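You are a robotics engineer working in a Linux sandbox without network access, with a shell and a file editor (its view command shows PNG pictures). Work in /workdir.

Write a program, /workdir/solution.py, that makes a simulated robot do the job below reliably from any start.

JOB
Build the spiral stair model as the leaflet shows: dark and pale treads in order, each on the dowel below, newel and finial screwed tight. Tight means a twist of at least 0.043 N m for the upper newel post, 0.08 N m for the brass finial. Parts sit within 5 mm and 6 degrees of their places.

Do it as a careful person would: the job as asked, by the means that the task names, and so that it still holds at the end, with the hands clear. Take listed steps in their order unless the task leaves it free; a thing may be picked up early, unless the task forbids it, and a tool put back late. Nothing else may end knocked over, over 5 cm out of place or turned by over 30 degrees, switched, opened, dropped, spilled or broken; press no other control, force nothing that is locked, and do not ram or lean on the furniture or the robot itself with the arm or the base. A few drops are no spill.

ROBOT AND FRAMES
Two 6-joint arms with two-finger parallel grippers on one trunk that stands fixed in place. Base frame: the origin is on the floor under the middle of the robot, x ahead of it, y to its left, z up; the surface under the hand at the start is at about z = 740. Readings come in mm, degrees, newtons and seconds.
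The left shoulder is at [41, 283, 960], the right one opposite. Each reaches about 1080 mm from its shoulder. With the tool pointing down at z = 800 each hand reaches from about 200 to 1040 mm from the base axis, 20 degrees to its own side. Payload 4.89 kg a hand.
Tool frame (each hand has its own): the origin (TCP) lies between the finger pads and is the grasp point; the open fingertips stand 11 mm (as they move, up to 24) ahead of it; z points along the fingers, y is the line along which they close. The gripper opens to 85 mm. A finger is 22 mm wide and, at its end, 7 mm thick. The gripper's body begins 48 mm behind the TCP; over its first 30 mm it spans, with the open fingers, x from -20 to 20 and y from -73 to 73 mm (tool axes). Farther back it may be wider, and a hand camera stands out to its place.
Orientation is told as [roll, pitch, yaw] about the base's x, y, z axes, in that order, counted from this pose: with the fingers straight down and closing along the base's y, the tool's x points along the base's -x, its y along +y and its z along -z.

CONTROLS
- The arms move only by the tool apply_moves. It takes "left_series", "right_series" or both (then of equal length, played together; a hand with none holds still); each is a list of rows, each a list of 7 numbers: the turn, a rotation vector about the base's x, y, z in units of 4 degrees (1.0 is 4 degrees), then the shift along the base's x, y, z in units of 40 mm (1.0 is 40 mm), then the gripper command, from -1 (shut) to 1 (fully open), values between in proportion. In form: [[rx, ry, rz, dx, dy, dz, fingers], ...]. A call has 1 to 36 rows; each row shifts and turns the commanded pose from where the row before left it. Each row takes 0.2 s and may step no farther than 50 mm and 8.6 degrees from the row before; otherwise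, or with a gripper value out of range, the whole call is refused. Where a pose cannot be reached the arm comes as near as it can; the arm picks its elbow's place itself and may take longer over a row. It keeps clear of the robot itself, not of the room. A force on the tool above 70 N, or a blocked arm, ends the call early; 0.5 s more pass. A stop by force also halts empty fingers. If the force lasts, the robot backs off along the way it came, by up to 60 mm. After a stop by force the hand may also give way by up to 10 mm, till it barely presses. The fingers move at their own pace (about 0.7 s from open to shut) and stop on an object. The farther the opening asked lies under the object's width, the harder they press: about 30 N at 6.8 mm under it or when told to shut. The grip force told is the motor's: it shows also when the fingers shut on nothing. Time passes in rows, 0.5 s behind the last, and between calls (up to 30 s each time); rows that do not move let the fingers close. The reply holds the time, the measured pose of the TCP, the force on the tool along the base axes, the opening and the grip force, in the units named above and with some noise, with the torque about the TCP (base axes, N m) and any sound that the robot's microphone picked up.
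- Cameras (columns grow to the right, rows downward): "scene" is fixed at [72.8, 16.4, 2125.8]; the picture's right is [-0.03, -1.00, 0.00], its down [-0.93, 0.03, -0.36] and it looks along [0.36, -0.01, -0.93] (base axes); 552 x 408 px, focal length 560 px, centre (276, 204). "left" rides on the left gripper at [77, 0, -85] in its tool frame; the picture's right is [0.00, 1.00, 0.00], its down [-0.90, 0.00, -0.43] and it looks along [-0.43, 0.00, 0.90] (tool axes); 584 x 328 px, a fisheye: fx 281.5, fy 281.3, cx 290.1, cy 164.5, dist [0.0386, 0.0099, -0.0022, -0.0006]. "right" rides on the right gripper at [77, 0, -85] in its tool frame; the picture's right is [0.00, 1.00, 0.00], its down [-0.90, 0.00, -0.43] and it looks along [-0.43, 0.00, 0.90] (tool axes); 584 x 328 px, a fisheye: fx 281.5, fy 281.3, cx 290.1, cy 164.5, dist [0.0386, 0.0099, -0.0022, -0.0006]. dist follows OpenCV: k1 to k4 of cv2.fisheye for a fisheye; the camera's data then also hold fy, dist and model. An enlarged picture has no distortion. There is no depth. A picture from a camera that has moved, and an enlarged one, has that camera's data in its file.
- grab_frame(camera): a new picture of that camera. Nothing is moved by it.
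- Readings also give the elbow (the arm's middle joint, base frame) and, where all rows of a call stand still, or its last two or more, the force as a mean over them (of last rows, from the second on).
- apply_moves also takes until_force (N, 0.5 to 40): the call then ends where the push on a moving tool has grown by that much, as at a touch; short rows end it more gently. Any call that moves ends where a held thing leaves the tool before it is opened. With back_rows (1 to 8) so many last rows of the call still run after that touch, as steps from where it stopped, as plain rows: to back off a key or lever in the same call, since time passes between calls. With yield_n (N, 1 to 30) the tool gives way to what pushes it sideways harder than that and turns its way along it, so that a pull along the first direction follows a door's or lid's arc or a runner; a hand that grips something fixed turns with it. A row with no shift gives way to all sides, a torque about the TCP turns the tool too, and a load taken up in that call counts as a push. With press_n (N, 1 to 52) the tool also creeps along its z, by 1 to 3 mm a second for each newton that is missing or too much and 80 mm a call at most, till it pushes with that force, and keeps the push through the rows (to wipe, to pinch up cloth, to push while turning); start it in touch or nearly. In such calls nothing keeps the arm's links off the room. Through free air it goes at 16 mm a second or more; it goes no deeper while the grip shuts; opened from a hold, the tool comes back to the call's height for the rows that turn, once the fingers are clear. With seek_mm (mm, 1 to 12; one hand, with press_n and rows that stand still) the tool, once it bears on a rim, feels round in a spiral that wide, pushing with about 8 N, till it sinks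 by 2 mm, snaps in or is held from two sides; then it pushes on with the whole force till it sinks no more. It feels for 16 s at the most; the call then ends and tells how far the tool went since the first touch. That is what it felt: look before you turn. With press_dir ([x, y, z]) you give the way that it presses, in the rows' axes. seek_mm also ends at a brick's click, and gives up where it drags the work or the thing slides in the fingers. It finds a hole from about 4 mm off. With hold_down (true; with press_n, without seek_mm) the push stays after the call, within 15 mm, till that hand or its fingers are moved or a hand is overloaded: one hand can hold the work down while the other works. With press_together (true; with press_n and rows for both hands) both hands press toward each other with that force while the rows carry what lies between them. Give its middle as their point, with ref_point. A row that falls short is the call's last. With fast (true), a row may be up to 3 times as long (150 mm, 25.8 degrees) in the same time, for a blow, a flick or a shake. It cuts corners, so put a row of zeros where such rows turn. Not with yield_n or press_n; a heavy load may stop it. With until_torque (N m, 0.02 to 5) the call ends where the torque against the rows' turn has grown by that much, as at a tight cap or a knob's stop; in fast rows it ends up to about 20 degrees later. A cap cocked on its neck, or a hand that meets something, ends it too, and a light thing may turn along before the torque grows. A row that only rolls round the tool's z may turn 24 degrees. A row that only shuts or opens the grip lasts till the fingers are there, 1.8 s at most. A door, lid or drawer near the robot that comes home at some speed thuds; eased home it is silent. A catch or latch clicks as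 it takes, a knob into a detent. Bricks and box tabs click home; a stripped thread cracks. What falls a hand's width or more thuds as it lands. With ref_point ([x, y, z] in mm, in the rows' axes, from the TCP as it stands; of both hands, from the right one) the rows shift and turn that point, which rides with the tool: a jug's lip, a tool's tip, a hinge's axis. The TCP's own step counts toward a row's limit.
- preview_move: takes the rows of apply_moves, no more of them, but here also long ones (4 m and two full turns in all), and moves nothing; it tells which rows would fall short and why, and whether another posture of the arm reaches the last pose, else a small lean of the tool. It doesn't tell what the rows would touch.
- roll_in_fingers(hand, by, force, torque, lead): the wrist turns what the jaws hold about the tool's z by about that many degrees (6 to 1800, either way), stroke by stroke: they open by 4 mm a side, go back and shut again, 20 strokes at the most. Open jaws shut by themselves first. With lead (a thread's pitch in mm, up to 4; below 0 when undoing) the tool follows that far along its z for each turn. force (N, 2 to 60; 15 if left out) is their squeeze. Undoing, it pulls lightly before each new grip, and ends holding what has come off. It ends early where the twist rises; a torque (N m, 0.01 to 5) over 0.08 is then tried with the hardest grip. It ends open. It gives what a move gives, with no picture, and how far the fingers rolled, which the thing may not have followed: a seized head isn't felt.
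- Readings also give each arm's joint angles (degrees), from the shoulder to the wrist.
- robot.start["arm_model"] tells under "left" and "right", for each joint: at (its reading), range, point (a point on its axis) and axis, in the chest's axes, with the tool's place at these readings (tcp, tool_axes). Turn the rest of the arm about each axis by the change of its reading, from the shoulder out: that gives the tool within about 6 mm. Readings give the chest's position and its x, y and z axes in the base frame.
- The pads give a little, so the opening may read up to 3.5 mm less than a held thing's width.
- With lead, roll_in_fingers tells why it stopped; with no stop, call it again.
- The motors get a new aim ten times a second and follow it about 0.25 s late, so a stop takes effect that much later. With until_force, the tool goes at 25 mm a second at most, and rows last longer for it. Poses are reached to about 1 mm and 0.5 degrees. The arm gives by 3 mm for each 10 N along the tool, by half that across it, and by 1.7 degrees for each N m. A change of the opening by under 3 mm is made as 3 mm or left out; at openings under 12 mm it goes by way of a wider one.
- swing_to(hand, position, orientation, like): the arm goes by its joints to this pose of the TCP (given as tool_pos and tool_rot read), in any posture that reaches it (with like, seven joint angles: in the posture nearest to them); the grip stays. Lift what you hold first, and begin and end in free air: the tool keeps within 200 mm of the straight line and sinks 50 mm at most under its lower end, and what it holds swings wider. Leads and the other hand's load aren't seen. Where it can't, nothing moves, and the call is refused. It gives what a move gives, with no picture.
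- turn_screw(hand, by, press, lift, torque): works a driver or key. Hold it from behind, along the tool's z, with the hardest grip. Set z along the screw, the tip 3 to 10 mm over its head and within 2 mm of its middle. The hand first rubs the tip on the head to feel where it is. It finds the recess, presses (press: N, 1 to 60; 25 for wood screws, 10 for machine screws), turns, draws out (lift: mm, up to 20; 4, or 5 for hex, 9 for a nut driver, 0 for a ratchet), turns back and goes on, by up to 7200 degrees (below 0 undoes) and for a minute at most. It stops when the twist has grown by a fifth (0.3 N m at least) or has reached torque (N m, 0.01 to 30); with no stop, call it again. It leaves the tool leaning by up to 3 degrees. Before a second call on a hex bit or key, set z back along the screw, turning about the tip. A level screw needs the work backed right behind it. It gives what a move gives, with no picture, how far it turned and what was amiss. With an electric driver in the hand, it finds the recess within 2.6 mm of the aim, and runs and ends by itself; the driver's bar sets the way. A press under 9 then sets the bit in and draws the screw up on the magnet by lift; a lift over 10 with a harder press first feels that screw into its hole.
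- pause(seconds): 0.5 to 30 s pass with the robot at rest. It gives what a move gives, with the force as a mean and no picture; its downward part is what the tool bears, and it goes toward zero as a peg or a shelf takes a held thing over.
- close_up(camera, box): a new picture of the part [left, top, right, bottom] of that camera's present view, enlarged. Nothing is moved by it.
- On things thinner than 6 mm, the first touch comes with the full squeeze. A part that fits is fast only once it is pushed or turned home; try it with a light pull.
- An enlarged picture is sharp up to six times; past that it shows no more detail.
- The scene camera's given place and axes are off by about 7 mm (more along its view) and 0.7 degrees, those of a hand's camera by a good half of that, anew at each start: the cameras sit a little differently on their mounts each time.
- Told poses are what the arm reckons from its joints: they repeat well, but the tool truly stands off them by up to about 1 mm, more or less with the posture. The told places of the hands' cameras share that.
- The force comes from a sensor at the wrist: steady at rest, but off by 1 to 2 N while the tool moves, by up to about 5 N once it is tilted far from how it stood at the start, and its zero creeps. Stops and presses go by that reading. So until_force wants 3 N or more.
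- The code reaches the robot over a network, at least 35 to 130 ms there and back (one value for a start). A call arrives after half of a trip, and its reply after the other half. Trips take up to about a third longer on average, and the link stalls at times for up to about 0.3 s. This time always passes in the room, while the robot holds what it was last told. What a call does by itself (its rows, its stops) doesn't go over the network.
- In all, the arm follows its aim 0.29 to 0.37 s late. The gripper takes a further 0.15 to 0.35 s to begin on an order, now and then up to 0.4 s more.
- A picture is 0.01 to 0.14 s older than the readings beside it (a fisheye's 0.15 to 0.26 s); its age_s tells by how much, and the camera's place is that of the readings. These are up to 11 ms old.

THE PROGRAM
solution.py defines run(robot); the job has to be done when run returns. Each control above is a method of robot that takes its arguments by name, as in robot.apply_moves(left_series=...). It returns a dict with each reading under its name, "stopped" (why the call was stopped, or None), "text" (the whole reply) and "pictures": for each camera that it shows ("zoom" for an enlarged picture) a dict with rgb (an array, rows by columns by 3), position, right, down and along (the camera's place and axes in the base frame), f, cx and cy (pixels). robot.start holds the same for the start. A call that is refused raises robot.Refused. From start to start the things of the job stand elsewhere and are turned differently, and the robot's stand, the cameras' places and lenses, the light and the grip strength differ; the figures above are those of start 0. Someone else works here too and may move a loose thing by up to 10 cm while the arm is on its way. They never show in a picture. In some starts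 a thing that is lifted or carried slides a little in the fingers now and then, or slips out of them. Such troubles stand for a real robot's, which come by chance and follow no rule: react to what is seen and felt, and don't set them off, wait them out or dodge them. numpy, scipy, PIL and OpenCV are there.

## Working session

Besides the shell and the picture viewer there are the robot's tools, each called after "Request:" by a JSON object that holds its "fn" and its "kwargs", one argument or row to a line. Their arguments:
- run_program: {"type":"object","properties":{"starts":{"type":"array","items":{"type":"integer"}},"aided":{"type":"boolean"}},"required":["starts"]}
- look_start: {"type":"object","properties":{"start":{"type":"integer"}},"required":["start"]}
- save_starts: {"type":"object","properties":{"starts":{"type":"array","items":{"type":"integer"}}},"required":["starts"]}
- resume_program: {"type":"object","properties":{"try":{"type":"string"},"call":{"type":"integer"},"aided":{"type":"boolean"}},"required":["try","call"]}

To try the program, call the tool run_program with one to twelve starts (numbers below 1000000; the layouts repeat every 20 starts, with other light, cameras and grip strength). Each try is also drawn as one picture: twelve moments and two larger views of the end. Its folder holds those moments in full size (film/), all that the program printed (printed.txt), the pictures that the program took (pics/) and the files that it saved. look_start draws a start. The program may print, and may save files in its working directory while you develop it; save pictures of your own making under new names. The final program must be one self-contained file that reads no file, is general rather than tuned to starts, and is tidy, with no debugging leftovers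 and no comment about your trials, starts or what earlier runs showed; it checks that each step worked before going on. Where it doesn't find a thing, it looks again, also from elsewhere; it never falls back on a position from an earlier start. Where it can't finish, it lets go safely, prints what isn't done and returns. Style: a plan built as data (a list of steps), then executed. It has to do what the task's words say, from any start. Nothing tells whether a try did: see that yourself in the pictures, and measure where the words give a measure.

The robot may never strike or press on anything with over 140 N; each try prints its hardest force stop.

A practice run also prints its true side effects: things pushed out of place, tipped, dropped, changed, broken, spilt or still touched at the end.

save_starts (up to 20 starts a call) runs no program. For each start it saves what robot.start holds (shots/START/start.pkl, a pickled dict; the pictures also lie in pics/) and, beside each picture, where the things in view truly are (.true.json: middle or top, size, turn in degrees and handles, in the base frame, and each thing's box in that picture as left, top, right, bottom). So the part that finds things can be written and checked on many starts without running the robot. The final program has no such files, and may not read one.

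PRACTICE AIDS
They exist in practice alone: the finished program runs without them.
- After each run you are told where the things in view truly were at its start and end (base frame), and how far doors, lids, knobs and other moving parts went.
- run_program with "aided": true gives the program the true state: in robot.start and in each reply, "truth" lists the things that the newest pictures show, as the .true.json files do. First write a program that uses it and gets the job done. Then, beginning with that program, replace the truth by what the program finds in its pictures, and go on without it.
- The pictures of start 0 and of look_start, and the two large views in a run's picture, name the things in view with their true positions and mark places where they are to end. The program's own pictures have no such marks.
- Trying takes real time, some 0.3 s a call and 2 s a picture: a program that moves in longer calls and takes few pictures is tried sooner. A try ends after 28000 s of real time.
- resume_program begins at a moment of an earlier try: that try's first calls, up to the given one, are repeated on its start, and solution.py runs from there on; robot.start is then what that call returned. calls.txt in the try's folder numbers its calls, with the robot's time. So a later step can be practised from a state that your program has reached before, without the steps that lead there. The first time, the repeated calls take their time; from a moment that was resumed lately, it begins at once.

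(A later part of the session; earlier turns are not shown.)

View /workdir/pics/a.png

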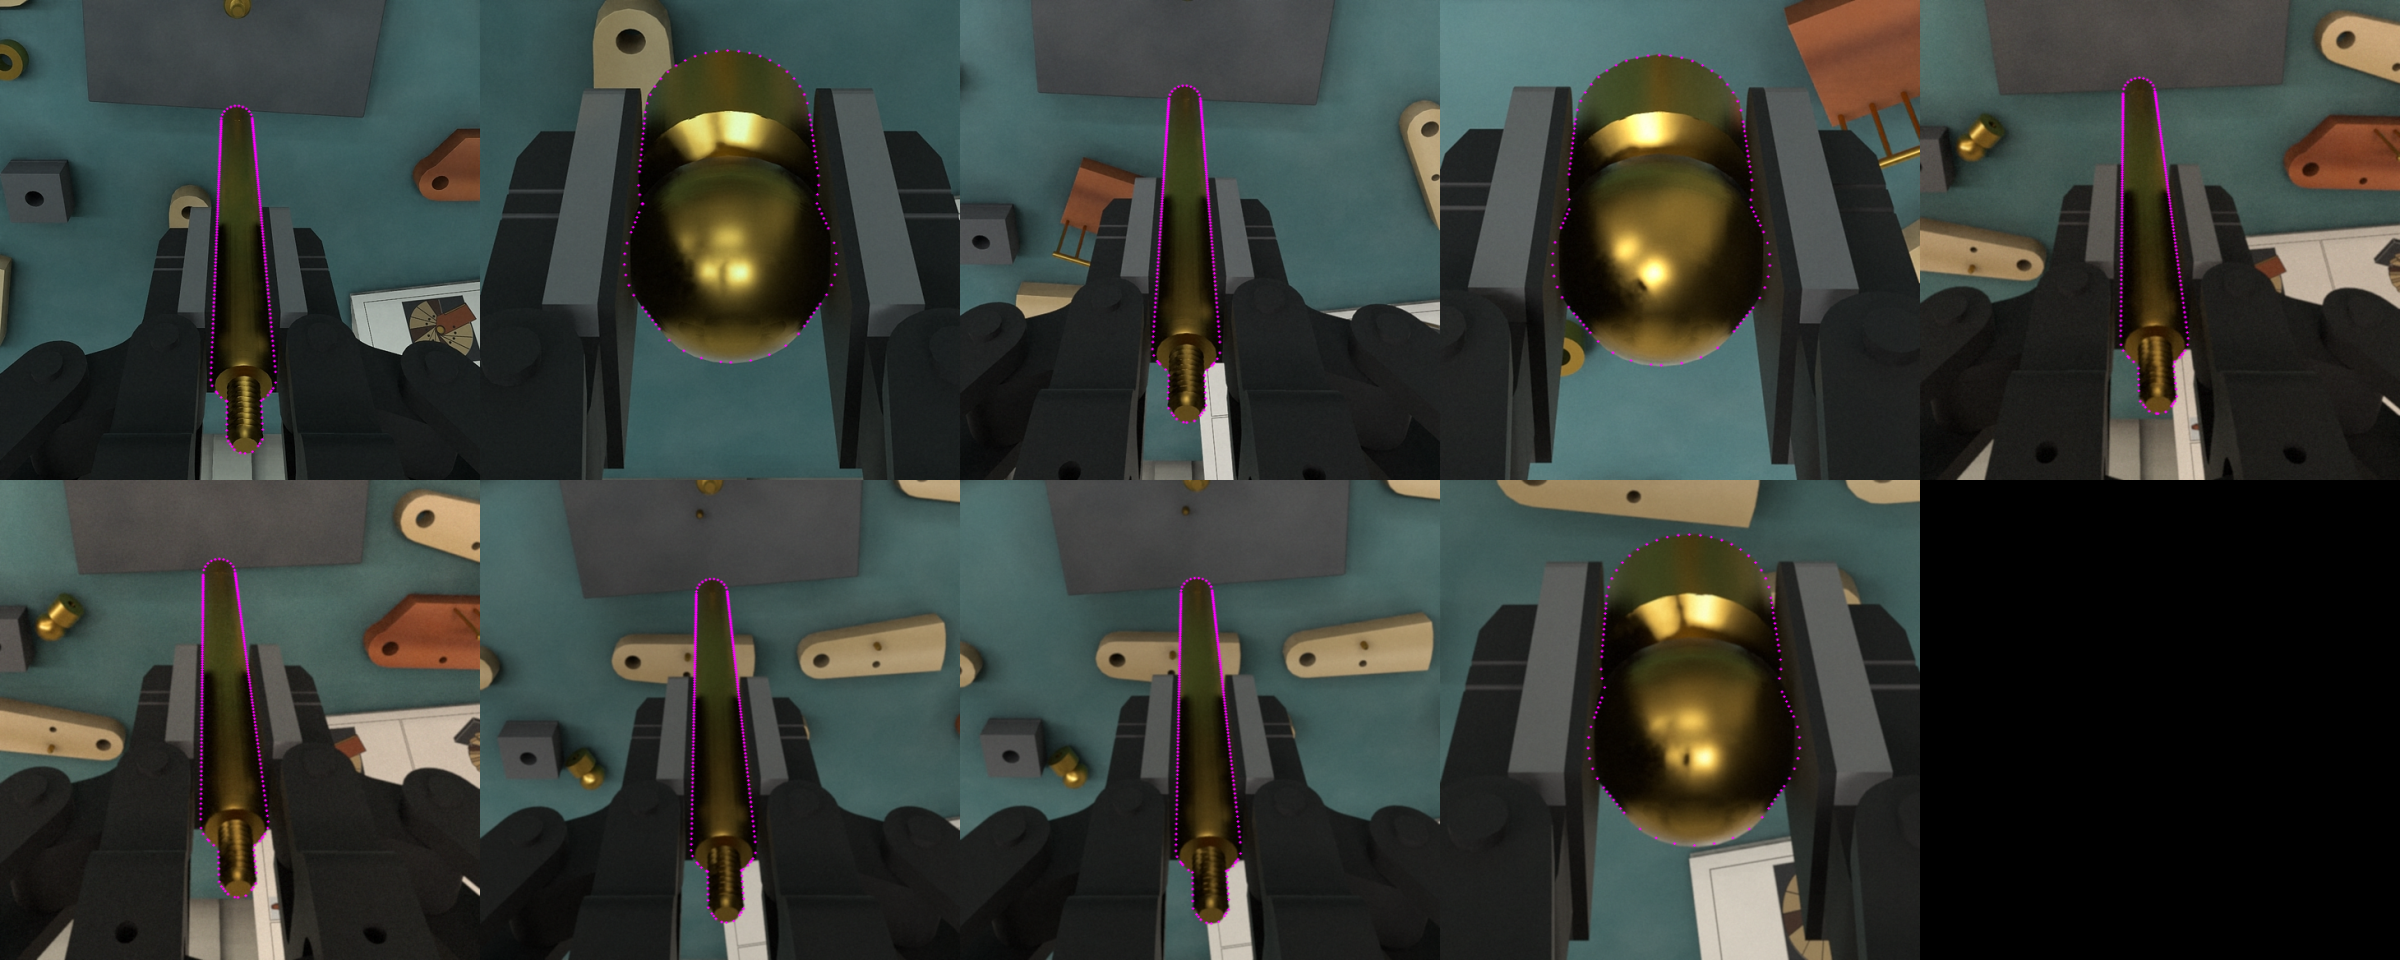

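```bash
cd /workdir/dev; ls -la; wc -l p*.py x_*.py; cat build.sh; cat fk.sh; cat x_run.py
```

```text
total 268
drwxr-xr-x 4 agent agent  4096 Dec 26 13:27 .
drwxr-xr-x 7 agent agent  4096 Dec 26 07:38 ..
drwxr-xr-x 2 agent agent  4096 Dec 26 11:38 bak1
drwxr-xr-x 2 agent agent  4096 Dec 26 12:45 bak2
-rw-r--r-- 1 agent agent  3150 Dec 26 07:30 base.py
-rw-r--r-- 1 agent agent   187 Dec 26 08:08 build.sh
-rw-r--r-- 1 agent agent  1101 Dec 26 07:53 col.py
-rw-r--r-- 1 agent agent   424 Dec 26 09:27 ctx.py
-rw-r--r-- 1 agent agent   306 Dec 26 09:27 dbg.py
-rw-r--r-- 1 agent agent 10224 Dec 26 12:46 e1.py
-rw-r--r-- 1 agent agent   918 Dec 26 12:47 e2.py
-rw-r--r-- 1 agent agent  2730 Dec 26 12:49 e3.py
-rw-r--r-- 1 agent agent  1437 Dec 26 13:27 e4.py
-rw-r--r-- 1 agent agent   279 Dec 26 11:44 ed.py
-rw-r--r-- 1 agent agent   215 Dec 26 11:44 fk.sh
-rw-r--r-- 1 agent agent  1710 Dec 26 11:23 ld.py
-rw-r--r-- 1 agent agent   256 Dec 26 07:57 m0.npy
-rw-r--r-- 1 agent agent  1539 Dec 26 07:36 m1.py
-rw-r--r-- 1 agent agent  1925 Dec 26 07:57 m2.py
-rw-r--r-- 1 agent agent  1746 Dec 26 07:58 m3.py
-rw-r--r-- 1 agent agent 13475 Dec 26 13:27 p1_geom.py
-rw-r--r-- 1 agent agent  8641 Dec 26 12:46 p1b_kit.py
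-rw-r--r-- 1 agent agent 13176 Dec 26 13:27 p2_hand.py
-rw-r--r-- 1 agent agent 15107 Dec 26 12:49 p3_find.py
-rw-r--r-- 1 agent agent 17435 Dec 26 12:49 p4_cell.py
-rw-r--r-- 1 agent agent 16040 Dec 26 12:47 p5_job.py
-rw-r--r-- 1 agent agent   695 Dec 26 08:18 raw.py
-rw-r--r-- 1 agent agent  2548 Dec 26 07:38 reach.py
-rw-r--r-- 1 agent agent   823 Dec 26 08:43 t1.py
-rw-r--r-- 1 agent agent   221 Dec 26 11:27 t2.py
-rw-r--r-- 1 agent agent   938 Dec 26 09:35 t3.py
-rw-r--r-- 1 agent agent  1307 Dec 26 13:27 t4.py
-rw-r--r-- 1 agent agent  1112 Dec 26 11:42 t_dbg.py
-rw-r--r-- 1 agent agent   929 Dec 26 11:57 t_dbg2.py
-rw-r--r-- 1 agent agent  3551 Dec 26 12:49 t_fake.py
-rw-r--r-- 1 agent agent  1727 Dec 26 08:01 t_find.py
-rw-r--r-- 1 agent agent  2296 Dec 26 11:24 t_newel.py
-rw-r--r-- 1 agent agent  1908 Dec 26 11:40 t_plan.py
-rw-r--r-- 1 agent agent  1646 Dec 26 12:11 t_stock.py
-rw-r--r-- 1 agent agent  1073 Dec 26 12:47 t_stray.py
-rw-r--r-- 1 agent agent   891 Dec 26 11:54 t_vis.py
-rw-r--r-- 1 agent agent   485 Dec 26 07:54 x1.py
-rw-r--r-- 1 agent agent  4242 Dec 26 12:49 x_drop.py
-rw-r--r-- 1 agent agent   706 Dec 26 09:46 x_fin.py
-rw-r--r-- 1 agent agent  1981 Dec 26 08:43 x_post.py
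-rw-r--r-- 1 agent agent  1710 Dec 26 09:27 x_run.py
  316 p1_geom.py
  178 p1b_kit.py
  270 p2_hand.py
  275 p3_find.py
  323 p4_cell.py
  334 p5_job.py
   72 x_drop.py
   19 x_fin.py
   36 x_post.py
   37 x_run.py
 1860 total
cd /workdir/dev; cat p1_geom.py dbg.py p1b_kit.py p2_hand.py p3_find.py p4_cell.py p5_job.py "$@" > ../solution.py; python3 -c "import ast;ast.parse(open('/workdir/solution.py').read())"
export OMP_NUM_THREADS=1 OPENBLAS_NUM_THREADS=1; (python3 t_fake.py $1 0 1 2 3 4 5 6 7 8 9 > /tmp/a.txt 2>&1 &  python3 t_fake.py $1 10 11 12 13 14 15 16 17 18 19 > /tmp/b.txt 2>&1; wait); cat /tmp/a.txt /tmp/b.txt
import pickle
RESUME, BASE, UPTO = None, 0, 16
def save(job, n):
    t = job.hands[0].readings["time"]
    pickle.dump(dict(fixtures={k: p.pose for k, p in job.fixtures.items()}, loose=[(p.kind, p.pose) for p in job.loose],
                     built=[(p.kind, p.pose) for p in job.built], mounts=[h.mount for h in job.hands],
                     openings=[h.opening for h in job.hands]), open(f"state{n}.pkl", "wb"))
    log("== state", n, "t", t, "call", job.hands[0].robot.last + BASE)
def load(job, f):
    d = pickle.load(open(f, "rb"))
    job.fixtures = {k: Part(k, p) for k, p in d["fixtures"].items()}
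    job.loose, job.built = [Part(*p) for p in d["loose"]], [Part(*p) for p in d["built"]]
    for h, m, o in zip(job.hands, d["mounts"], d["openings"]): h.mount, h.opening = m, o
class Counted:
    def __init__(s, r): s.r, s.n, s.start = r, 0, dict(r.start)
    def __getattr__(s, k):
        f = getattr(s.r, k)
        if k == "Refused": return f
        def g(**a):
            s.n += 1
            o = f(**a)
            if "time" in o and k not in ("close_up", "grab_frame"): s.last = s.n
            return o
        return g
def begin(robot):
    robot = Counted(robot)
    if "left" not in robot.start["pictures"] or "right" not in robot.start["pictures"]:
        robot.start["pictures"] = {c: robot.grab_frame(camera=c)["pictures"][c] for c in ("left", "right")}
    return Job(robot)
def run(robot):
    job = begin(robot)
    if RESUME: load(job, "/workdir/runs/" + RESUME); job.ready = True
    for action, kind in PLAN[len(job.built):UPTO]:
        if not job.do(action, kind):
            print("gave up at", len(job.built)); break
        save(job, len(job.built))
    job.finish()
```

```bash
cd /workdir/dev; cat p1_geom.py p1b_kit.py
```

```text
from copy import copy
from itertools import islice, product

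import cv2
import numpy as np
from scipy.optimize import least_squares
from scipy.spatial.transform import Rotation


# ---------------------------------------------------------------- frames

def unit(v):
    v = np.asarray(v, float)
    return v / (np.linalg.norm(v, axis=-1, keepdims=True) + 1e-12)


def wrap(angle):
    return (angle + 180.0) % 360.0 - 180.0


def turn(axis, angle):
    return Rotation.from_euler(axis, angle, degrees=True).as_matrix()


def frame(position=(0, 0, 0), axes=None):
    pose = np.eye(4)
    pose[:3, 3] = position
    if axes is not None:
        pose[:3, :3] = axes
    return pose


def level(position, yaw):
    return frame(position, turn("z", yaw))


def nudge(six):
    """A small motion: shift in mm, then rotation vector in degrees."""
    return frame(six[:3], Rotation.from_rotvec(six[3:6], degrees=True).as_matrix())


def shifted(pose, by):
    return frame(by) @ pose


def raised(pose, by):
    return shifted(pose, (0, 0, by))


def at_height(pose, z):
    return raised(pose, z - pose[2, 3])


def backed(pose, by):
    """A tool pose drawn back upward, along the pads."""
    closing = pose[:3, 1]
    return shifted(pose, by * unit([0, 0, 1] - closing[2] * closing))


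def carry(pose, points):
    return np.asarray(points, float) @ pose[:3, :3].T + pose[:3, 3]


def yaw_of(pose):
    return float(np.degrees(np.arctan2(pose[1, 0], pose[0, 0])))


def tilt_of(pose):
    return float(np.degrees(np.arccos(np.clip(pose[2, 2], -1, 1))))


def difference(a, b):
    """Distance and angle between two poses."""
    return np.linalg.norm(a[:3, 3] - b[:3, 3]), np.degrees(Rotation.from_matrix(a[:3, :3].T @ b[:3, :3]).magnitude())


def grid(*axes):
    return np.stack(np.meshgrid(*axes, indexing="ij"), -1).reshape(-1, len(axes))


def polar(radius, angle, z=0.0):
    a = np.radians(angle)
    return np.stack(np.broadcast_arrays(radius * np.cos(a), radius * np.sin(a), z), -1)


inv = np.linalg.inv
DOWN = np.diag([-1.0, 1.0, -1.0])


def tool(position, yaw, lean=0.0):
    """Tool pose with the fingers down; a positive lean lifts the camera's side."""
    return frame(position, turn("z", yaw) @ turn("y", lean) @ DOWN)


# ---------------------------------------------------------------- pictures

class View:
    """A picture and the camera that took it; mount corrects the camera's told place."""

    def __init__(self, data, mount=None):
        self.rgb = np.asarray(data["rgb"], np.float32)[..., :3]
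        axes = np.array([data["right"], data["down"], data["along"]], float).T
        self.told = frame(data["position"], Rotation.from_matrix(axes).as_matrix())
        self.pose = self.told if mount is None else self.told @ mount
        self.focal = np.array([data["f"], data.get("fy", data["f"])], float)
        self.centre = np.array([data["cx"], data["cy"]], float)
        self.fisheye = np.array(data["dist"], float) if data.get("model") == "fisheye" else None
        self.size = np.array(self.rgb.shape[1::-1])
        self.smooth = cv2.GaussianBlur(self.rgb, (0, 0), 0.8)
        self.hidden = np.zeros(self.rgb.shape[:2], np.uint8)
        if self.fisheye is None:
            self.centre -= 0.5

    def bend(self, angle):
        return np.polyval(np.r_[self.fisheye[::-1], 1.0], angle * angle)

    def project(self, points, pose=None):
        p = carry(inv(self.pose if pose is None else pose), points)
        if self.fisheye is None:
            return p[..., :2] / np.maximum(p[..., 2:], 1e-3) * self.focal + self.centre
        radius = np.linalg.norm(p[..., :2], axis=-1, keepdims=True) + 1e-9
        angle = np.minimum(np.arctan2(radius, p[..., 2:]), 1.5)
        return p[..., :2] / radius * angle * self.bend(angle) * self.focal + self.centre

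    def rays(self, pixels):
        xy = (np.asarray(pixels, float) - self.centre) / self.focal
        if self.fisheye is None:
            z = np.ones_like(xy[..., :1])
        else:
            angle = bent = np.linalg.norm(xy, axis=-1, keepdims=True) + 1e-9
            for _ in range(8):
                angle = bent / self.bend(angle)
            xy, z = xy / bent * np.sin(angle), np.cos(angle)
        return unit(np.concatenate([xy, z], -1) @ self.pose[:3, :3].T)

    def on_plane(self, pixels, z):
        rays, eye = self.rays(pixels), self.pose[:3, 3]
        return eye + rays * (z - eye[2]) / rays[..., 2:]

    def inside(self, pixels, margin=2):
        return np.all((pixels >= margin) & (pixels <= self.size - 1 - margin), axis=-1)

    def without(self, bodies):
        """The same view, with the pixels that these clusters of points cover marked as unusable."""
        view = copy(self)
        view.hidden = self.hidden.copy()
        for points in bodies:
            cv2.fillConvexPoly(view.hidden, cv2.convexHull(np.int32(np.clip(self.project(points), -8000, 8000))), 1)
        return view

    def shows(self, points):
        pixels = self.project(points)
        return self.inside(pixels, 4) & (self.sample(pixels, self.hidden) == 0)

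    def sample(self, pixels, image=None):
        flat = np.asarray(pixels, np.float32).reshape(len(pixels), -1, 2)
        image = self.smooth if image is None else image
        out = cv2.remap(image, flat, None, cv2.INTER_LINEAR, borderMode=cv2.BORDER_REPLICATE)
        return out.reshape(np.shape(pixels)[:-1] + image.shape[2:])

    def scale(self, point):
        """Pixels for a millimetre at that point."""
        return self.focal[0] / np.linalg.norm(np.asarray(point) - self.pose[:3, 3])


# ---------------------------------------------------------------- models that are fitted to the edges in a picture

def along_polygon(corners, spacing):
    """Points on the sides of an anticlockwise polygon, with their directions."""
    points, directions = [], []
    for a, b in zip(corners, np.roll(corners, -1, axis=0)):
        count = max(1, int(round(np.linalg.norm(b - a) / spacing)))
        for share in (np.arange(count) + 0.5) / count:
            points.append(a + share * (b - a))
            directions.append(unit(b - a))
    return np.array(points), np.array(directions)


def along_circle(centre, radius, count, hole=False):
    angles = np.arange(count) * 360.0 / count
    return np.asarray(centre) + polar(radius, angles), polar(1.0, angles + (-90 if hole else 90))


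class Faces:
    """Flat faces, each as (normal, rims); seen from outside, a face lies to the left of its rims' directions."""

    tolerance, shrink = 0.25, 0.001

    def __init__(self, *faces):
        rims = [(points, directions, np.tile(normal, (len(points), 1))) for normal, rims in faces for points, directions in rims]
        self.points, self.directions, self.normals = (np.concatenate(part) for part in zip(*rims))

    def edges(self, view, pose):
        """Model points on the rims of the faces in view, and the outward direction of each in the picture."""
        def image(points):
            return view.project(carry(pose, points))

        facing = np.sum(unit(carry(inv(pose), view.pose[:3, 3]) - self.points) * self.normals, axis=1) > 0.3
        points, directions = self.points[facing], self.directions[facing]
        normal = unit(image(points + 0.1 * directions) - image(points))[:, ::-1] * [1, -1]
        outward = image(points + 0.1 * np.cross(directions, self.normals[facing])) - image(points)
        return points, normal * np.sign(np.sum(outward * normal, axis=1))[:, None]

    @staticmethod
    def cue(colour):
        """How much each place across an edge looks like the first end of the face's colour."""
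        face = colour[:, :4].mean(axis=1, keepdims=True)
        away = np.linalg.norm(colour - face, axis=2) / (np.linalg.norm(face, axis=2) + 20)
        before = np.maximum.accumulate(np.pad(away, ((0, 0), (6, 0)))[:, :-10], axis=1)
        return (away[:, 4:] - away[:, :-4]) / (1 + (before / 0.12) ** 2)


class Turned:
    """A brass part turned about z, known by its silhouette. profile: (radius, z) pairs going up; span: the z range to use."""

    tolerance, shrink = 0.4, 0.2

    def __init__(self, profile, span=(-1e3, 1e3)):
        self.profile = np.array([(0, profile[0][1])] + list(profile) + [(0, profile[-1][1])], float)
        self.normals = unit(np.diff(self.profile, axis=0))[:, ::-1] * [1, -1]
        self.rings = polar(self.profile[:, :1], np.arange(0, 360, 7.5), self.profile[:, 1:])
        self.span = span

    def contour(self, eye):
        """Points where the lines of sight from the eye graze the surface."""
        points = []
        for k, (a, b, (out, up)) in enumerate(zip(self.profile, self.profile[1:], self.normals)):
            if out > 0.01:
                radius, z = np.linspace(a, b, int(np.linalg.norm(b - a) / 1.2) + 3)[1:-1].T
                cosine = (radius + up / out * (z - eye[2])) / (np.hypot(*eye[:2]) + 1e-6)
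                for side in (1, -1):
                    angle = np.arctan2(eye[1], eye[0]) + side * np.arccos(np.clip(cosine, -1, 1))
                    points.append(polar(radius, np.degrees(angle), z)[np.abs(cosine) < 1])
            if k:
                ring = self.rings[k]
                facing = [np.sum((n[0] * unit(ring * [1, 1, 0]) + [0, 0, n[1]]) * (eye - ring), axis=1) > 0 for n in self.normals[k - 1:k + 1]]
                points.append(ring[facing[0] != facing[1]][::int(np.ceil(9 / a[0]))])
        points = np.concatenate(points)
        return points[(points[:, 2] >= self.span[0]) & (points[:, 2] <= self.span[1])]

    def mask(self, view, pose):
        mask = np.zeros(view.rgb.shape[:2], np.uint8)
        rings = np.clip(view.project(carry(pose, self.rings)), -4000, 4000)
        for a, b in zip(rings, rings[1:]):
            cv2.fillConvexPoly(mask, cv2.convexHull(np.int32(np.round(16 * np.r_[a, b]))), 1, cv2.LINE_8, 4)
        return mask.astype(np.float32)

    def edges(self, view, pose):
        soft = cv2.GaussianBlur(self.mask(view, pose), (0, 0), 1.5)
        points = self.contour(carry(inv(pose), view.pose[:3, 3]))
        pixels = view.project(carry(pose, points))
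        keep = view.inside(pixels) & (view.sample(pixels, soft) < 0.8)
        if not keep.any():
            return np.zeros((0, 3)), np.zeros((0, 2))
        slope = [view.sample(pixels[keep] - d, soft) - view.sample(pixels[keep] + d, soft) for d in np.eye(2)]
        return points[keep], unit(np.stack(slope, -1))

    @staticmethod
    def cue(colour):
        """Brass has less blue in it than anything round it."""
        blue = (colour[..., 2] + 3) / (colour[..., 1] + 8)
        return 0.4 * (blue[:, 4:] - blue[:, :-4]) * (blue[:, :-4] < 0.62)


def match_edges(view, model, pose, reach):
    """Look across each model edge, up to reach mm. Returns (points, pixels, normals) and how many were in view."""
    points, normal = model.edges(view, pose)
    if not len(points):
        return (points, normal, normal), 0
    pixels = view.project(carry(pose, points))
    span = int(np.clip(reach * view.scale(pose[:3, 3]), 2, 45)) + 3
    offsets = np.arange(-span, span + 0.1, 0.5)
    line = pixels[:, None] + offsets[:, None] * normal[:, None]
    tangent = normal[:, None, ::-1] * [1, -1]
    colour = np.mean([view.sample(line + k * tangent) for k in (-2.4, -1.2, 0, 1.2, 2.4)], axis=0)
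    cue = model.cue(colour)
    change = np.linalg.norm(colour[:, 4:] - colour[:, :-4], axis=2)
    rows, last = np.arange(len(points)), cue.shape[1] - 2
    best = np.clip(cue.argmax(axis=1), 1, last)
    for _ in range(4):
        best = np.clip(best - 1 + np.argmax([change[rows, best + k] for k in (-1, 0, 1)], axis=0), 1, last)
    a, b, c = (change[rows, best + k] for k in (-1, 0, 1))
    offset = offsets[best + 2] + 0.5 * np.clip(0.5 * (a - c) / np.minimum(a - 2 * b + c, -1e-9), -1, 1)
    seen = view.inside(line[:, 0]) & view.inside(line[:, -1]) & view.shows(carry(pose, points))
    good = seen & (cue.max(axis=1) > 0.02) & (best > 1) & (best < last)
    return (points[good], (pixels + offset[:, None] * normal)[good], normal[good]), int(seen.sum())


def misses(view, matches, pose, camera=None):
    """How far, in mm, the model's edges lie from the matched ones."""
    points, pixels, normal = matches
    return np.sum((view.project(carry(pose, points), camera) - pixels) * normal, axis=1) / view.scale(pose[:3, 3])


def fit_model(views, model, pose, slack, reaches=(3.0, 1.5, 0.7, 0.5)):
    """Refine a part's pose. slack: how far it may be off (3 x mm, 3 x degrees) in its own axes.

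    Returns the pose and the share of the model's edges that the pictures confirm.
    """
    start, six, share, slack = pose, np.zeros(7), 0.0, np.r_[slack, model.shrink]
    pixel = 1 / views[0].scale(pose[:3, 3])
    for reach in reaches:
        matches, seen = zip(*(match_edges(view, model, pose, reach) for view in views))
        if sum(len(m[0]) for m in matches) < 12:
            return start, 0.0

        def errors(x):
            return np.concatenate([misses(view, m, start @ nudge(x)) for view, m in zip(views, matches)]) - x[6]

        grain = max(0.15 * reach, 0.35 * pixel)
        six = least_squares(lambda x: np.r_[errors(x) / np.sqrt(grain ** 2 + errors(x) ** 2 / 2), x / slack], six,
                            x_scale=np.minimum(slack, 1.0), max_nfev=15, ftol=1e-4).x
        pose = start @ nudge(six)
        global SH; SH = six[6]
        share = np.sum(np.abs(errors(six)) < max(model.tolerance, pixel)) / max(sum(seen), 36)
    return pose, float(share)


# ---------------------------------------------------------------- the kit (mm, degrees)

PLAN = [("stack", "dark"), ("stack", "pale"), ("stack", "pale"), ("stack", "pale"), ("stack", "dark"), ("stack", "pale"),
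        ("screw", "post"),
        ("stack", "pale"), ("stack", "pale"), ("stack", "dark"), ("stack", "pale"), ("stack", "pale"), ("stack", "pale"),
        ("stack", "landing"), ("stack", "collar"),
        ("screw", "finial")]

SHADES = ("pale", "dark")
TABLE = 740.0
THICK = 16.0
PLINTH_TOP = TABLE + 24.0
LOWER_SHOULDER = PLINTH_TOP + 106.0
POST_LENGTH = 116.0
UPPER_SHOULDER = LOWER_SHOULDER + POST_LENGTH
LOWER_STUD, STUD = 13.0, 11.0
COLLAR_HEIGHT = 12.0
COLLAR_TOP = PLINTH_TOP + 13 * THICK + COLLAR_HEIGHT
FINIAL_RADIUS = 11.2
STEP_ANGLE = 24.0
HOLE = polar(42.0, -STEP_ANGLE / 2)
DOWEL = polar(42.0, STEP_ANGLE / 2)
DOWEL_HEIGHT = 7.0

TREAD = np.r_[polar(92.0, np.linspace(-13, 13, 5)), polar(16.0, np.arange(90, 271, 22.5))]
LANDING = np.r_[[[115, -16, 0], [115, 38, 0], [12, 38, 0]], polar(16.0, np.arange(112.5, 271, 22.5))]
HANDRAIL = grid([34, 117], [28, 41], [33, 46])
PLINTH = polar(95 * np.sqrt(2), np.arange(45, 360, 90))
STAND = polar(21 * np.sqrt(2), np.arange(45, 360, 90))
LEAFLET_WIDTH, LEAFLET_DEPTH, LEAFLET_HEIGHT = 430.0, 155.0, 270.0
POST_PROFILE = [(6, -POST_LENGTH), (6, -1.2), (5.2, 0), (3, 0), (3, STUD - 1.5), (2, STUD)]
FINIAL_PROFILE = [(10.8, 0), (10.8, 13), (5.8, 16.2), (10.5, 21.1), (11.5, 26.2), (8.2, 32), (2.2, 35.3)]

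UP = np.array([0, 0, 1.0])
BORES = [along_circle((0, 0, 0), 6.23, 32, True), along_circle(HOLE, 3.0, 16, True)]


def top_face(outline):
    return UP, [along_polygon(outline, 2.0)] + BORES


def all_faces(outline):
    """Top, underside and walls of a tread or landing."""
    faces = [top_face(outline), (-UP, [(points - THICK * UP, -directions) for points, directions in top_face(outline)[1]])]
    for a, b in zip(outline, np.roll(outline, -1, axis=0)):
        points, directions = along_polygon(np.array([b, a, a - THICK * UP, b - THICK * UP]), 2.0)
        sharp = (directions[:, 2] == 0) | ((points[:, 0] > 85) & (np.linalg.norm(b - a) > 20))
        faces.append((np.cross(unit(b - a), UP), [(points[sharp], directions[sharp])]))
    return faces


OUTLINES = {"pale": TREAD, "dark": TREAD, "landing": LANDING}
SOLIDS = {kind: Faces(*all_faces(outline)) for kind, outline in OUTLINES.items()}
MODELS = {kind: Faces(top_face(outline)) for kind, outline in OUTLINES.items()}
MODELS.update(plinth=Faces((UP, [along_polygon(PLINTH, 5.0)])),
              collar=Faces((UP, [along_circle((0, 0, 0), 13.0, 64), along_circle((0, 0, 0), 6.2, 32, True)])),
              post=Turned(POST_PROFILE), finial=Turned(FINIAL_PROFILE))


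def slab(outline, bottom):
    """Points all over a flat part whose top is at z = 0."""
    rim, directions = along_polygon(outline, 4.0)
    top = grid(*(np.arange(low, high, 8.0) for low, high in zip(outline.min(0)[:2], outline.max(0)[:2])), [0])
    within = (np.cross(directions, top[:, None] - rim)[..., 2] > 3).all(axis=1)
    return np.concatenate([outline, rim, rim + [0, 0, bottom], top[within], top[within][::2] + [0, 0, bottom]])


def rod(radius, bottom, top):
    return polar(radius, np.arange(0, 360, 45), np.linspace(bottom, top, int((top - bottom) / 5) + 2)[:, None]).reshape(-1, 3)


def leaflet_body():
    y, s = grid(np.linspace(-0.5, 0.5, 45) * (LEAFLET_WIDTH + 20), np.linspace(0, 2, 50)).T
    return np.c_[s * LEAFLET_DEPTH, y, (1 - abs(1 - s)) * LEAFLET_HEIGHT]


TREAD_BODY = np.r_[slab(TREAD, -THICK), [DOWEL + [0, 0, DOWEL_HEIGHT]]]
BODIES = {"pale": TREAD_BODY, "dark": TREAD_BODY,
          "landing": np.r_[slab(LANDING, -THICK), grid(np.linspace(38, 113, 16), [34.5], np.linspace(6, 42, 7))],
          "collar": rod(13, -COLLAR_HEIGHT, 0), "post": np.r_[rod(6, -POST_LENGTH, 0), rod(3, 0, STUD)],
          "finial": rod(FINIAL_RADIUS, 0, 35.5), "plinth": np.r_[slab(PLINTH, TABLE - PLINTH_TOP), rod(6, 0, 106), rod(3, 106, 106 + LOWER_STUD)],
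          "brass": rod(17, 0, 22), "wood": rod(30, 0, 45), "unknown": rod(30, 0, 45),
          "stand": slab(STAND, -22), "leaflet": leaflet_body()}
DEPTH = {kind: -body[:, 2].min() for kind, body in BODIES.items()}


class Part:
    def __init__(self, kind, pose):
        self.kind, self.pose = kind, pose

    def body(self):
        return carry(self.pose, BODIES[self.kind])

    def middle(self):
        body = self.body()
        return (body.max(0) + body.min(0)) / 2

    def upright(self):
        return tilt_of(self.pose) < 20

    def astray(self):
        """Whether this is a tread or landing that does not lie flat on the table."""
        return self.kind in OUTLINES and (tilt_of(self.pose) > 3 or self.pose[2, 3] > TABLE + THICK + 3)


STANDING, LYING = np.eye(3), turn("y", 90)


def resting(kind, middle, yaw, attitude=STANDING, floor=TABLE):
    """A part that touches the floor in this attitude, with its middle over that place."""
    body = BODIES[kind] @ attitude.T
    low, high = body.min(0), body.max(0)
    return Part(kind, level([*middle[:2], floor], yaw) @ frame(-np.r_[(low + high)[:2] / 2, low[2]], attitude))


class Grip:
    """A way to hold a part: the tool's pose in the part's frame, and the attitude in which the part is put down.

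    The lowest edge of the fingertips is level with `at`, which is given in the frame `within` whose z points up.
    """

    def __init__(self, at, width, yaw, lean=0.0, within=np.eye(4), attitude=STANDING):
        pose = tool((0, 0, 0), yaw, lean)
        lift = [0, 0, 11 * abs(np.sin(np.radians(lean)))]
        self.pose = within @ shifted(pose, np.add(at, lift) - carry(pose, (0, 0, fingertip(width))))
        self.width, self.opening, self.attitude = width, width + 11, attitude
        self.name = (at[0], round(yaw), lean)


ROUND_YAWS = (0, 45, -45, 90, -90, 135, -135, 180)
DIAMETER = {"collar": 26.0, "post": 12.0, "finial": 2 * FINIAL_RADIUS}


def grips_from_above(part, finial_height, leans):
    height = {"collar": 2.5 - COLLAR_HEIGHT, "post": -44, "finial": finial_height}[part.kind]
    return [Grip((0, 0, height), DIAMETER[part.kind], yaw - yaw_of(part.pose), lean) for lean in leans for yaw in ROUND_YAWS]


def fitting_grips(part):
    """The grips with which a part can go on the newel, the best first.

    A tread is held by its hub, or it would jam like a drawer; the tool leans outward to clear the newel.
    """
    if not part.upright():
        return []
    if part.kind in SHADES:
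        return [Grip((x, 0, 3 - THICK), 32.5, yaw, lean) for x, yaw, leans in ((-9, 0, (32, 15, 48, 0)), (0, 180, (30, 15, 44))) for lean in leans]
    if part.kind == "landing":
        return [Grip((12, 11, -11), 54.0, 0, lean) for lean in (0, 12, -12)]
    return grips_from_above(part, 5, (0, 15) if part.kind == "collar" else (0,))


def moving_grips(part):
    """The grips with which a part can be moved on the table, stood up, or tipped so that it falls the right way up."""
    leans, up = (0, 15, -15, 30, -30), part.pose[2, :3]
    if part.kind in DIAMETER:
        if part.upright():
            return grips_from_above(part, 3, leans)
        width, foot = DIAMETER[part.kind], -74 if part.kind == "post" else 0
        ways = [(13, 180, -30), (11, 0, 60), (13, 0, 0), (13, 180, 0), (13, 180, 25), (13, 0, 25)]
        grips = [Grip((foot + x, 0, 2.2 - width / 2), width, yaw, lean, frame(axes=LYING.T)) for x, yaw, lean in ways]
        by_its_ends = product((0, 25, 45), (90, -90)) if part.kind == "finial" else []
        return grips + [Grip((17.6, 0, 2.2 - width / 2), 35.3, yaw, lean, frame(axes=LYING.T)) for lean, yaw in by_its_ends]
    if abs(up[1]) > 0.7:
        side = np.sign(up[1])
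        within = frame((0, 0, -THICK / 2), turn("x", -90 * side))
        return [Grip((x, 0, -2), THICK, yaw, lean, within, turn("x", 48 * side))
                for lean in leans[:3] for x in ((62, 20) if part.kind in SHADES else (20,)) for yaw in (0, 180)]
    y, width = (0, 33.0) if part.kind in SHADES else (11, 54.0)
    if up[2] < 0:
        within = frame((0, 0, -THICK), turn("x", 180))
        return [Grip((12, -y, 5 - THICK), width, 180, lean, within, turn("y", pitch)) for lean, pitch in ((60, 60), (45, 62), (30, 64))]
    if part.kind == "landing":
        return [Grip((x, y, -11), width, yaw, lean) for x in (23, 95) for lean in leans[:3] for yaw in (0, 180)]
    grips = [Grip((x, y, z - THICK), width + 0.1 * x, yaw, lean) for z in (2.5, 7) for x in (40, 10, 75) for lean in leans for yaw in (0, 180)]
    return grips + [Grip(DOWEL + [0, aside, 1.0], 5.0, yaw) for aside, yaws in ((-5, (90, -90)), (0, (0, 180))) for yaw in yaws]
```

```bash
cd /workdir/dev; cat p2_hand.py
```

```text
# ---------------------------------------------------------------- arms

class Trouble(Exception):
    """A step did not go as it should."""


CAMERA_AT = np.array([77.0, 0.0, -85.0])
CAMERA_LOOKS = unit([-0.4305, 0.0, 0.9026])
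REAL_JOINTS = [0, 1, 3, 4, 5, 6]
WRIST_LIMIT = 173.5
SHOULDER = (41.0, 283.0)


def fingertip(gap):
    """How far the fingertips stand ahead of the TCP."""
    return float(np.interp(gap, [0, 20, 40, 56, 70, 85], [24.3, 24.3, 22.7, 19.9, 16.2, 11.0]))


def gripper_boxes(gap):
    """Boxes round the gripper in the tool frame, as (low, high) corners; each has a twin at -y."""
    y, tip = gap / 2, fingertip(gap)
    return np.array([[(-11, y, tip - 40), (11, y + 7, tip)], [(-9, y + 7, tip - 42), (9, y + 14, tip - 6)],
                     [(-18, y, tip - 64), (18, y + 33, tip - 41)], [(-20, 0, -100), (20, 70, -48)],
                     [(-38, 0, -150), (38, 38, -96)], [(-53, 0, -124), (-30, 16, -81)], [(38, 0, -120), (62, 8, -96)],
                     [(61, 0, -120), (99, 14, -80)]], float)


def gripper_corners(boxes):
    """The eight corners of each box and of its twin."""
    corners = np.where(grid([0, 1], [0, 1], [0, 1]), boxes[:, None, 1], boxes[:, None, 0])
    return np.r_[corners, corners * [1, -1, 1]]


def box_distance(points, boxes):
    outside = np.maximum(boxes[:, 0] - points[:, None], points[:, None] - boxes[:, 1])
    return float(np.linalg.norm(np.maximum(outside, 0), axis=2).min(initial=1e3))


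class Arm:
    """The joint chain of one arm, in the posture with the elbow up and the wrist outward."""

    def __init__(self, model, chest):
        self.rest = np.array(model["at"], float)[REAL_JOINTS]
        self.limits = np.array(model["range"], float)[REAL_JOINTS]
        self.points = np.array(model["point"], float)[REAL_JOINTS] + chest
        self.axes = unit(np.array(model["axis"], float)[REAL_JOINTS])
        self.tool = frame(np.array(model["tcp"]) + chest, Rotation.from_matrix(np.array(model["tool_axes"]).T).as_matrix())
        self.chest, self.solved = chest, {}

    def forward(self, joints):
        """The tool's pose, and a point and the direction of each joint's axis."""
        turns = Rotation.from_rotvec(self.axes * (joints - self.rest)[:, None], degrees=True).as_matrix()
        pose, points, axes = np.eye(4), [], []
        for point, axis, r in zip(self.points, self.axes, turns):
            points.append(carry(pose, point))
            axes.append(pose[:3, :3] @ axis)
            pose = pose @ frame(point - r @ point, r)
        return pose @ self.tool, np.array(points), np.array(axes)

    def solve(self, goal):
        """Joint angles for a tool pose, or None. The last joint's limit is left to the caller."""
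        key = np.round(goal, 3).tobytes()
        if key not in self.solved:
            self.solved[key] = self.search(goal)
        return self.solved[key]

    def search(self, goal):
        joints = self.rest.copy()
        for _ in range(25):
            pose, points, axes = self.forward(joints)
            spin = Rotation.from_matrix(goal[:3, :3] @ pose[:3, :3].T)
            twist = spin.as_quat(canonical=True)
            twist = 2 * np.arctan2(twist[:3] @ axes[5], twist[3])
            swing = (spin * Rotation.from_rotvec(-twist * axes[5])).as_rotvec()
            joints[5] = wrap(joints[5] + np.degrees(twist))
            error = np.r_[goal[:3, 3] - pose[:3, 3], 200 * swing]
            if np.linalg.norm(error) < 0.5:
                within = (joints > self.limits[:, 0] + 3) & (joints < self.limits[:, 1] - 3)
                return joints if within[:5].all() and joints[2] > 12 and 20 < joints[4] < 160 and self.off_trunk(points[3:5]) else None
            jacobian = np.r_[np.cross(axes, pose[:3, 3] - points).T, 200 * axes.T]
            step = np.degrees(np.linalg.solve(jacobian.T @ jacobian + 100 * np.eye(6), jacobian.T @ error))
            joints += step * min(1.0, 25 / (np.abs(step).max() + 1e-9))
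            joints[2] = max(joints[2], 4.0)
        return None

    def off_trunk(self, points):
        """Whether these points of the wrist keep away from the line between the shoulders."""
        nearest = self.chest + np.c_[np.full(len(points), SHOULDER[0]), np.clip(points[:, 1], -SHOULDER[1], SHOULDER[1]), np.zeros(len(points))]
        return np.linalg.norm(points - nearest, axis=1).min() > 225

    def reaches(self, goal, margin=0.0):
        joints = self.solve(goal)
        return joints is not None and abs(joints[5]) <= WRIST_LIMIT - margin

    def links(self, joints):
        """Capsules round the wrist and the forearm: (end, end, radius)."""
        pose, points, _ = self.forward(joints)
        elbow, forearm_end, wrist = points[2:5]
        head = carry(pose, (0, 0, -242))
        return [(carry(pose, (0, 0, -150)), carry(pose, (0, 0, -265)), 42), (head, wrist + 25 * unit(wrist - head), 43),
                (wrist, forearm_end + 25 * unit(forearm_end - wrist), 45), (forearm_end, elbow, 50)]


class Hand:
    """One arm with its gripper and camera. While it holds a part, held is that part and hold its pose in the tool frame."""

    def __init__(self, robot, side, readings):
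        self.robot, self.side, self.readings = robot, side, readings
        self.sign = 1.0 if side == "left" else -1.0
        self.arm = Arm(robot.start["arm_model"][side], np.array(robot.start["chest position"], float))
        self.lens = View(robot.start["pictures"][side])
        self.camera = inv(self.pose) @ self.lens.told
        self.mount = np.eye(4)
        self.opening = 85.0
        self.held = self.hold = None

    def read(self, name):
        return np.array(self.readings[f"{self.side}_{name}"], float)

    @property
    def pose(self):
        return frame(self.read("tool_pos"), turn("xyz", self.read("tool_rot")) @ DOWN)

    @property
    def gap(self):
        return float(self.read("finger_gap"))

    @property
    def height(self):
        """The z of the held part's underside."""
        return (self.pose @ self.hold)[2, 3] - DEPTH[self.held.kind]

    def clearance(self, pose, points, gap):
        """The least room that gripper and arm leave to the points and the table; negative where the pose is out of reach."""
        joints = self.arm.solve(pose)
        if joints is None:
            return -1.0
        boxes, local = gripper_boxes(gap), carry(inv(pose), points)
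        local[:, 1] = np.abs(local[:, 1])
        room = [box_distance(local[np.abs(local).max(axis=1) < 190], boxes)]
        room.append(carry(pose, gripper_corners(boxes))[..., 2].min() - TABLE + 1.5)
        for a, b, radius in self.arm.links(joints):
            along = np.clip((points - a) @ (b - a) / ((b - a) @ (b - a)), 0, 1)
            room.append(np.linalg.norm(points - a - along[:, None] * (b - a), axis=1).min() - radius - 8)
            room.append(min(a[2], b[2]) - radius - 8 - TABLE)
        return min(room)

    def play(self, poses, **options):
        """Send the tool through the poses, one a row. Returns why it stopped early, or None."""
        rows = []
        for before, pose in zip([self.pose] + poses, poses):
            spin = Rotation.from_matrix(pose[:3, :3] @ before[:3, :3].T).as_rotvec(degrees=True)
            shift = pose[:3, 3] - before[:3, 3]
            rows.append([float(x) for x in (*spin / 4, *shift / 40, self.opening / 42.5 - 1)])
        for first in range(0, len(rows), 36):
            self.readings.update(self.robot.apply_moves(**{f"{self.side}_series": rows[first:first + 36]}, **options))
            if self.readings["stopped"]:
                log("stopped", self.side, self.readings["stopped"][28:100], self.pose[:3, 3], self.read("contact_force"))
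                return self.readings["stopped"]
        return None

    def line(self, start, goal, step=40.0):
        """Poses along a straight line; the tool turns the way round that the last joint allows."""
        shift = goal[:3, 3] - start[:3, 3]
        a, b = self.arm.solve(start), self.arm.solve(goal)
        far = a is not None and b is not None and (np.linalg.norm(shift[:2]) > 30 or abs(b[5] - a[5]) > 10)
        roll = self.sign * (a[5] - b[5]) if far else 0.0
        rest = Rotation.from_matrix(goal[:3, :3] @ turn("z", -roll) @ start[:3, :3].T).as_rotvec(degrees=True)
        turning = np.linalg.norm(rest + roll * start[:3, 2]) + 0.3 * np.linalg.norm(rest)
        count = int(np.ceil(max(np.linalg.norm(shift) / step, turning / 7.0, 1)))
        poses = []
        for s in np.arange(1, count + 1) / count:
            axes = Rotation.from_rotvec(s * rest, degrees=True).as_matrix() @ start[:3, :3] @ turn("z", s * roll)
            pose = frame(start[:3, 3] + s * shift, axes)
            joints = self.arm.solve(pose) if far and s < 1 else None
            if joints is not None:
                wanted = a[5] + s * (b[5] - a[5])
                wrist = wanted + wrap(joints[5] - wanted)
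                pose = pose @ level((0, 0, 0), self.sign * (wrist - np.clip(wrist, -WRIST_LIMIT, WRIST_LIMIT)))
            poses.append(pose)
        return poses

    def path(self, goals, step=40.0):
        poses = [self.pose]
        for goal in goals:
            if max(difference(poses[-1], goal)) > 0.01:
                poses += self.line(poses[-1], goal, step) + [goal]
        return poses[1:]

    def move(self, *goals, step=40.0, rest=1, **options):
        poses = [self.pose]
        for pose in self.path(goals, step):
            if difference(poses[-1], pose)[1] > 8.4:
                poses += self.line(poses[-1], pose)[:-1]
            poses.append(pose)
        return self.play(poses[1:] + [poses[-1]] * rest, **options)

    def settle(self, goal, within=0.5):
        """Take out what the joints fall short."""
        for _ in range(2):
            if max(difference(self.pose, goal)) < within:
                break
            spin = Rotation.from_matrix(self.pose[:3, :3].T @ goal[:3, :3]).as_rotvec(degrees=True)
            self.move(self.pose @ nudge(0.6 * np.r_[(inv(self.pose) @ goal)[:3, 3], spin]), step=10, rest=0)

    def feel(self):
        """The force on the tool at rest."""
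        self.play([self.pose] * 3)
        return self.read("mean force")

    def check_hold(self):
        if self.gap < 2.5:
            raise Trouble(f"the {self.held.kind} part slipped out")

    def sink(self, z, zero, step, limit):
        """Lower the held part's underside to z, giving way to side forces. False if something bears it up before."""
        side, stalls = np.zeros(3), 0
        for _ in range(20):
            before = self.height
            if before < z + 0.6 or stalls == 3:
                break
            stopped = self.move(shifted(self.pose, side - [0, 0, min(before - z, 5 * step)]), step=step, rest=2, until_force=limit)
            force = (self.feel() if stopped else self.read("mean force")) - zero
            self.check_hold()
            side = np.clip(force * [0.1, 0.1, 0], -0.6, 0.6)
            stalls += bool(stopped) and self.height > before - 1
            log("   sink", self.height - z, force) if np.abs(force).max() > 4 else None
            if force[2] > 0.7 * limit or (stopped and force[2] > 1.5):
                self.move(shifted(self.pose, side + [0, 0, max(force[2] - 2, 0) / 4]), rest=0)
                return False
        return self.height < z + 2

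    def jaws(self, opening):
        self.opening = float(np.clip(opening, 0, 85))
        self.play([self.pose] * 3)

    def roll(self, **options):
        self.readings.update(self.robot.roll_in_fingers(hand=self.side, **options))
        self.opening = self.gap
        log("roll", self.pose[:3, 3], self.readings["fingers rolled"], self.readings["stopped"])
        return self.readings["stopped"]

    def without_fingers(self, view, pose, gap):
        return view.without(carry(pose, gripper_corners(np.maximum(gripper_boxes(gap)[:4], [-99, -99, -62]))))

    def would_see(self, pose, gap, points, covers):
        """Whether the camera, with the tool at this pose, would see these points past the fingers and these bodies."""
        view = self.lens.without([])
        view.pose = pose @ self.camera
        return self.without_fingers(view, pose, gap).without(covers).shows(points).all()

    def enlarge(self, box):
        reply = self.robot.close_up(camera=self.side, box=[int(round(x)) for x in box])
        return self.without_fingers(View(reply["pictures"]["zoom"], self.mount), self.pose, self.gap)

    def zoom(self, points, margin=1.15):
        """An enlarged picture that holds these points."""
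        pixels = self.lens.project(points, self.pose @ self.camera @ self.mount)
        middle = (pixels.max(0) + pixels.min(0)) / 2
        half = np.clip(margin * np.ptp(pixels, axis=0).max() / 2, 35, self.lens.size[1] / 2)
        middle = np.clip(middle, half, self.lens.size - half)
        return self.enlarge(np.r_[middle - half, middle + half])


def looking_at(point, distance, yaw, lean=0.0):
    """The tool pose that has the point in the middle of the hand's picture."""
    pose = tool((0, 0, 0), yaw, lean)
    return shifted(pose, np.asarray(point) - carry(pose, CAMERA_AT + distance * CAMERA_LOOKS))
```

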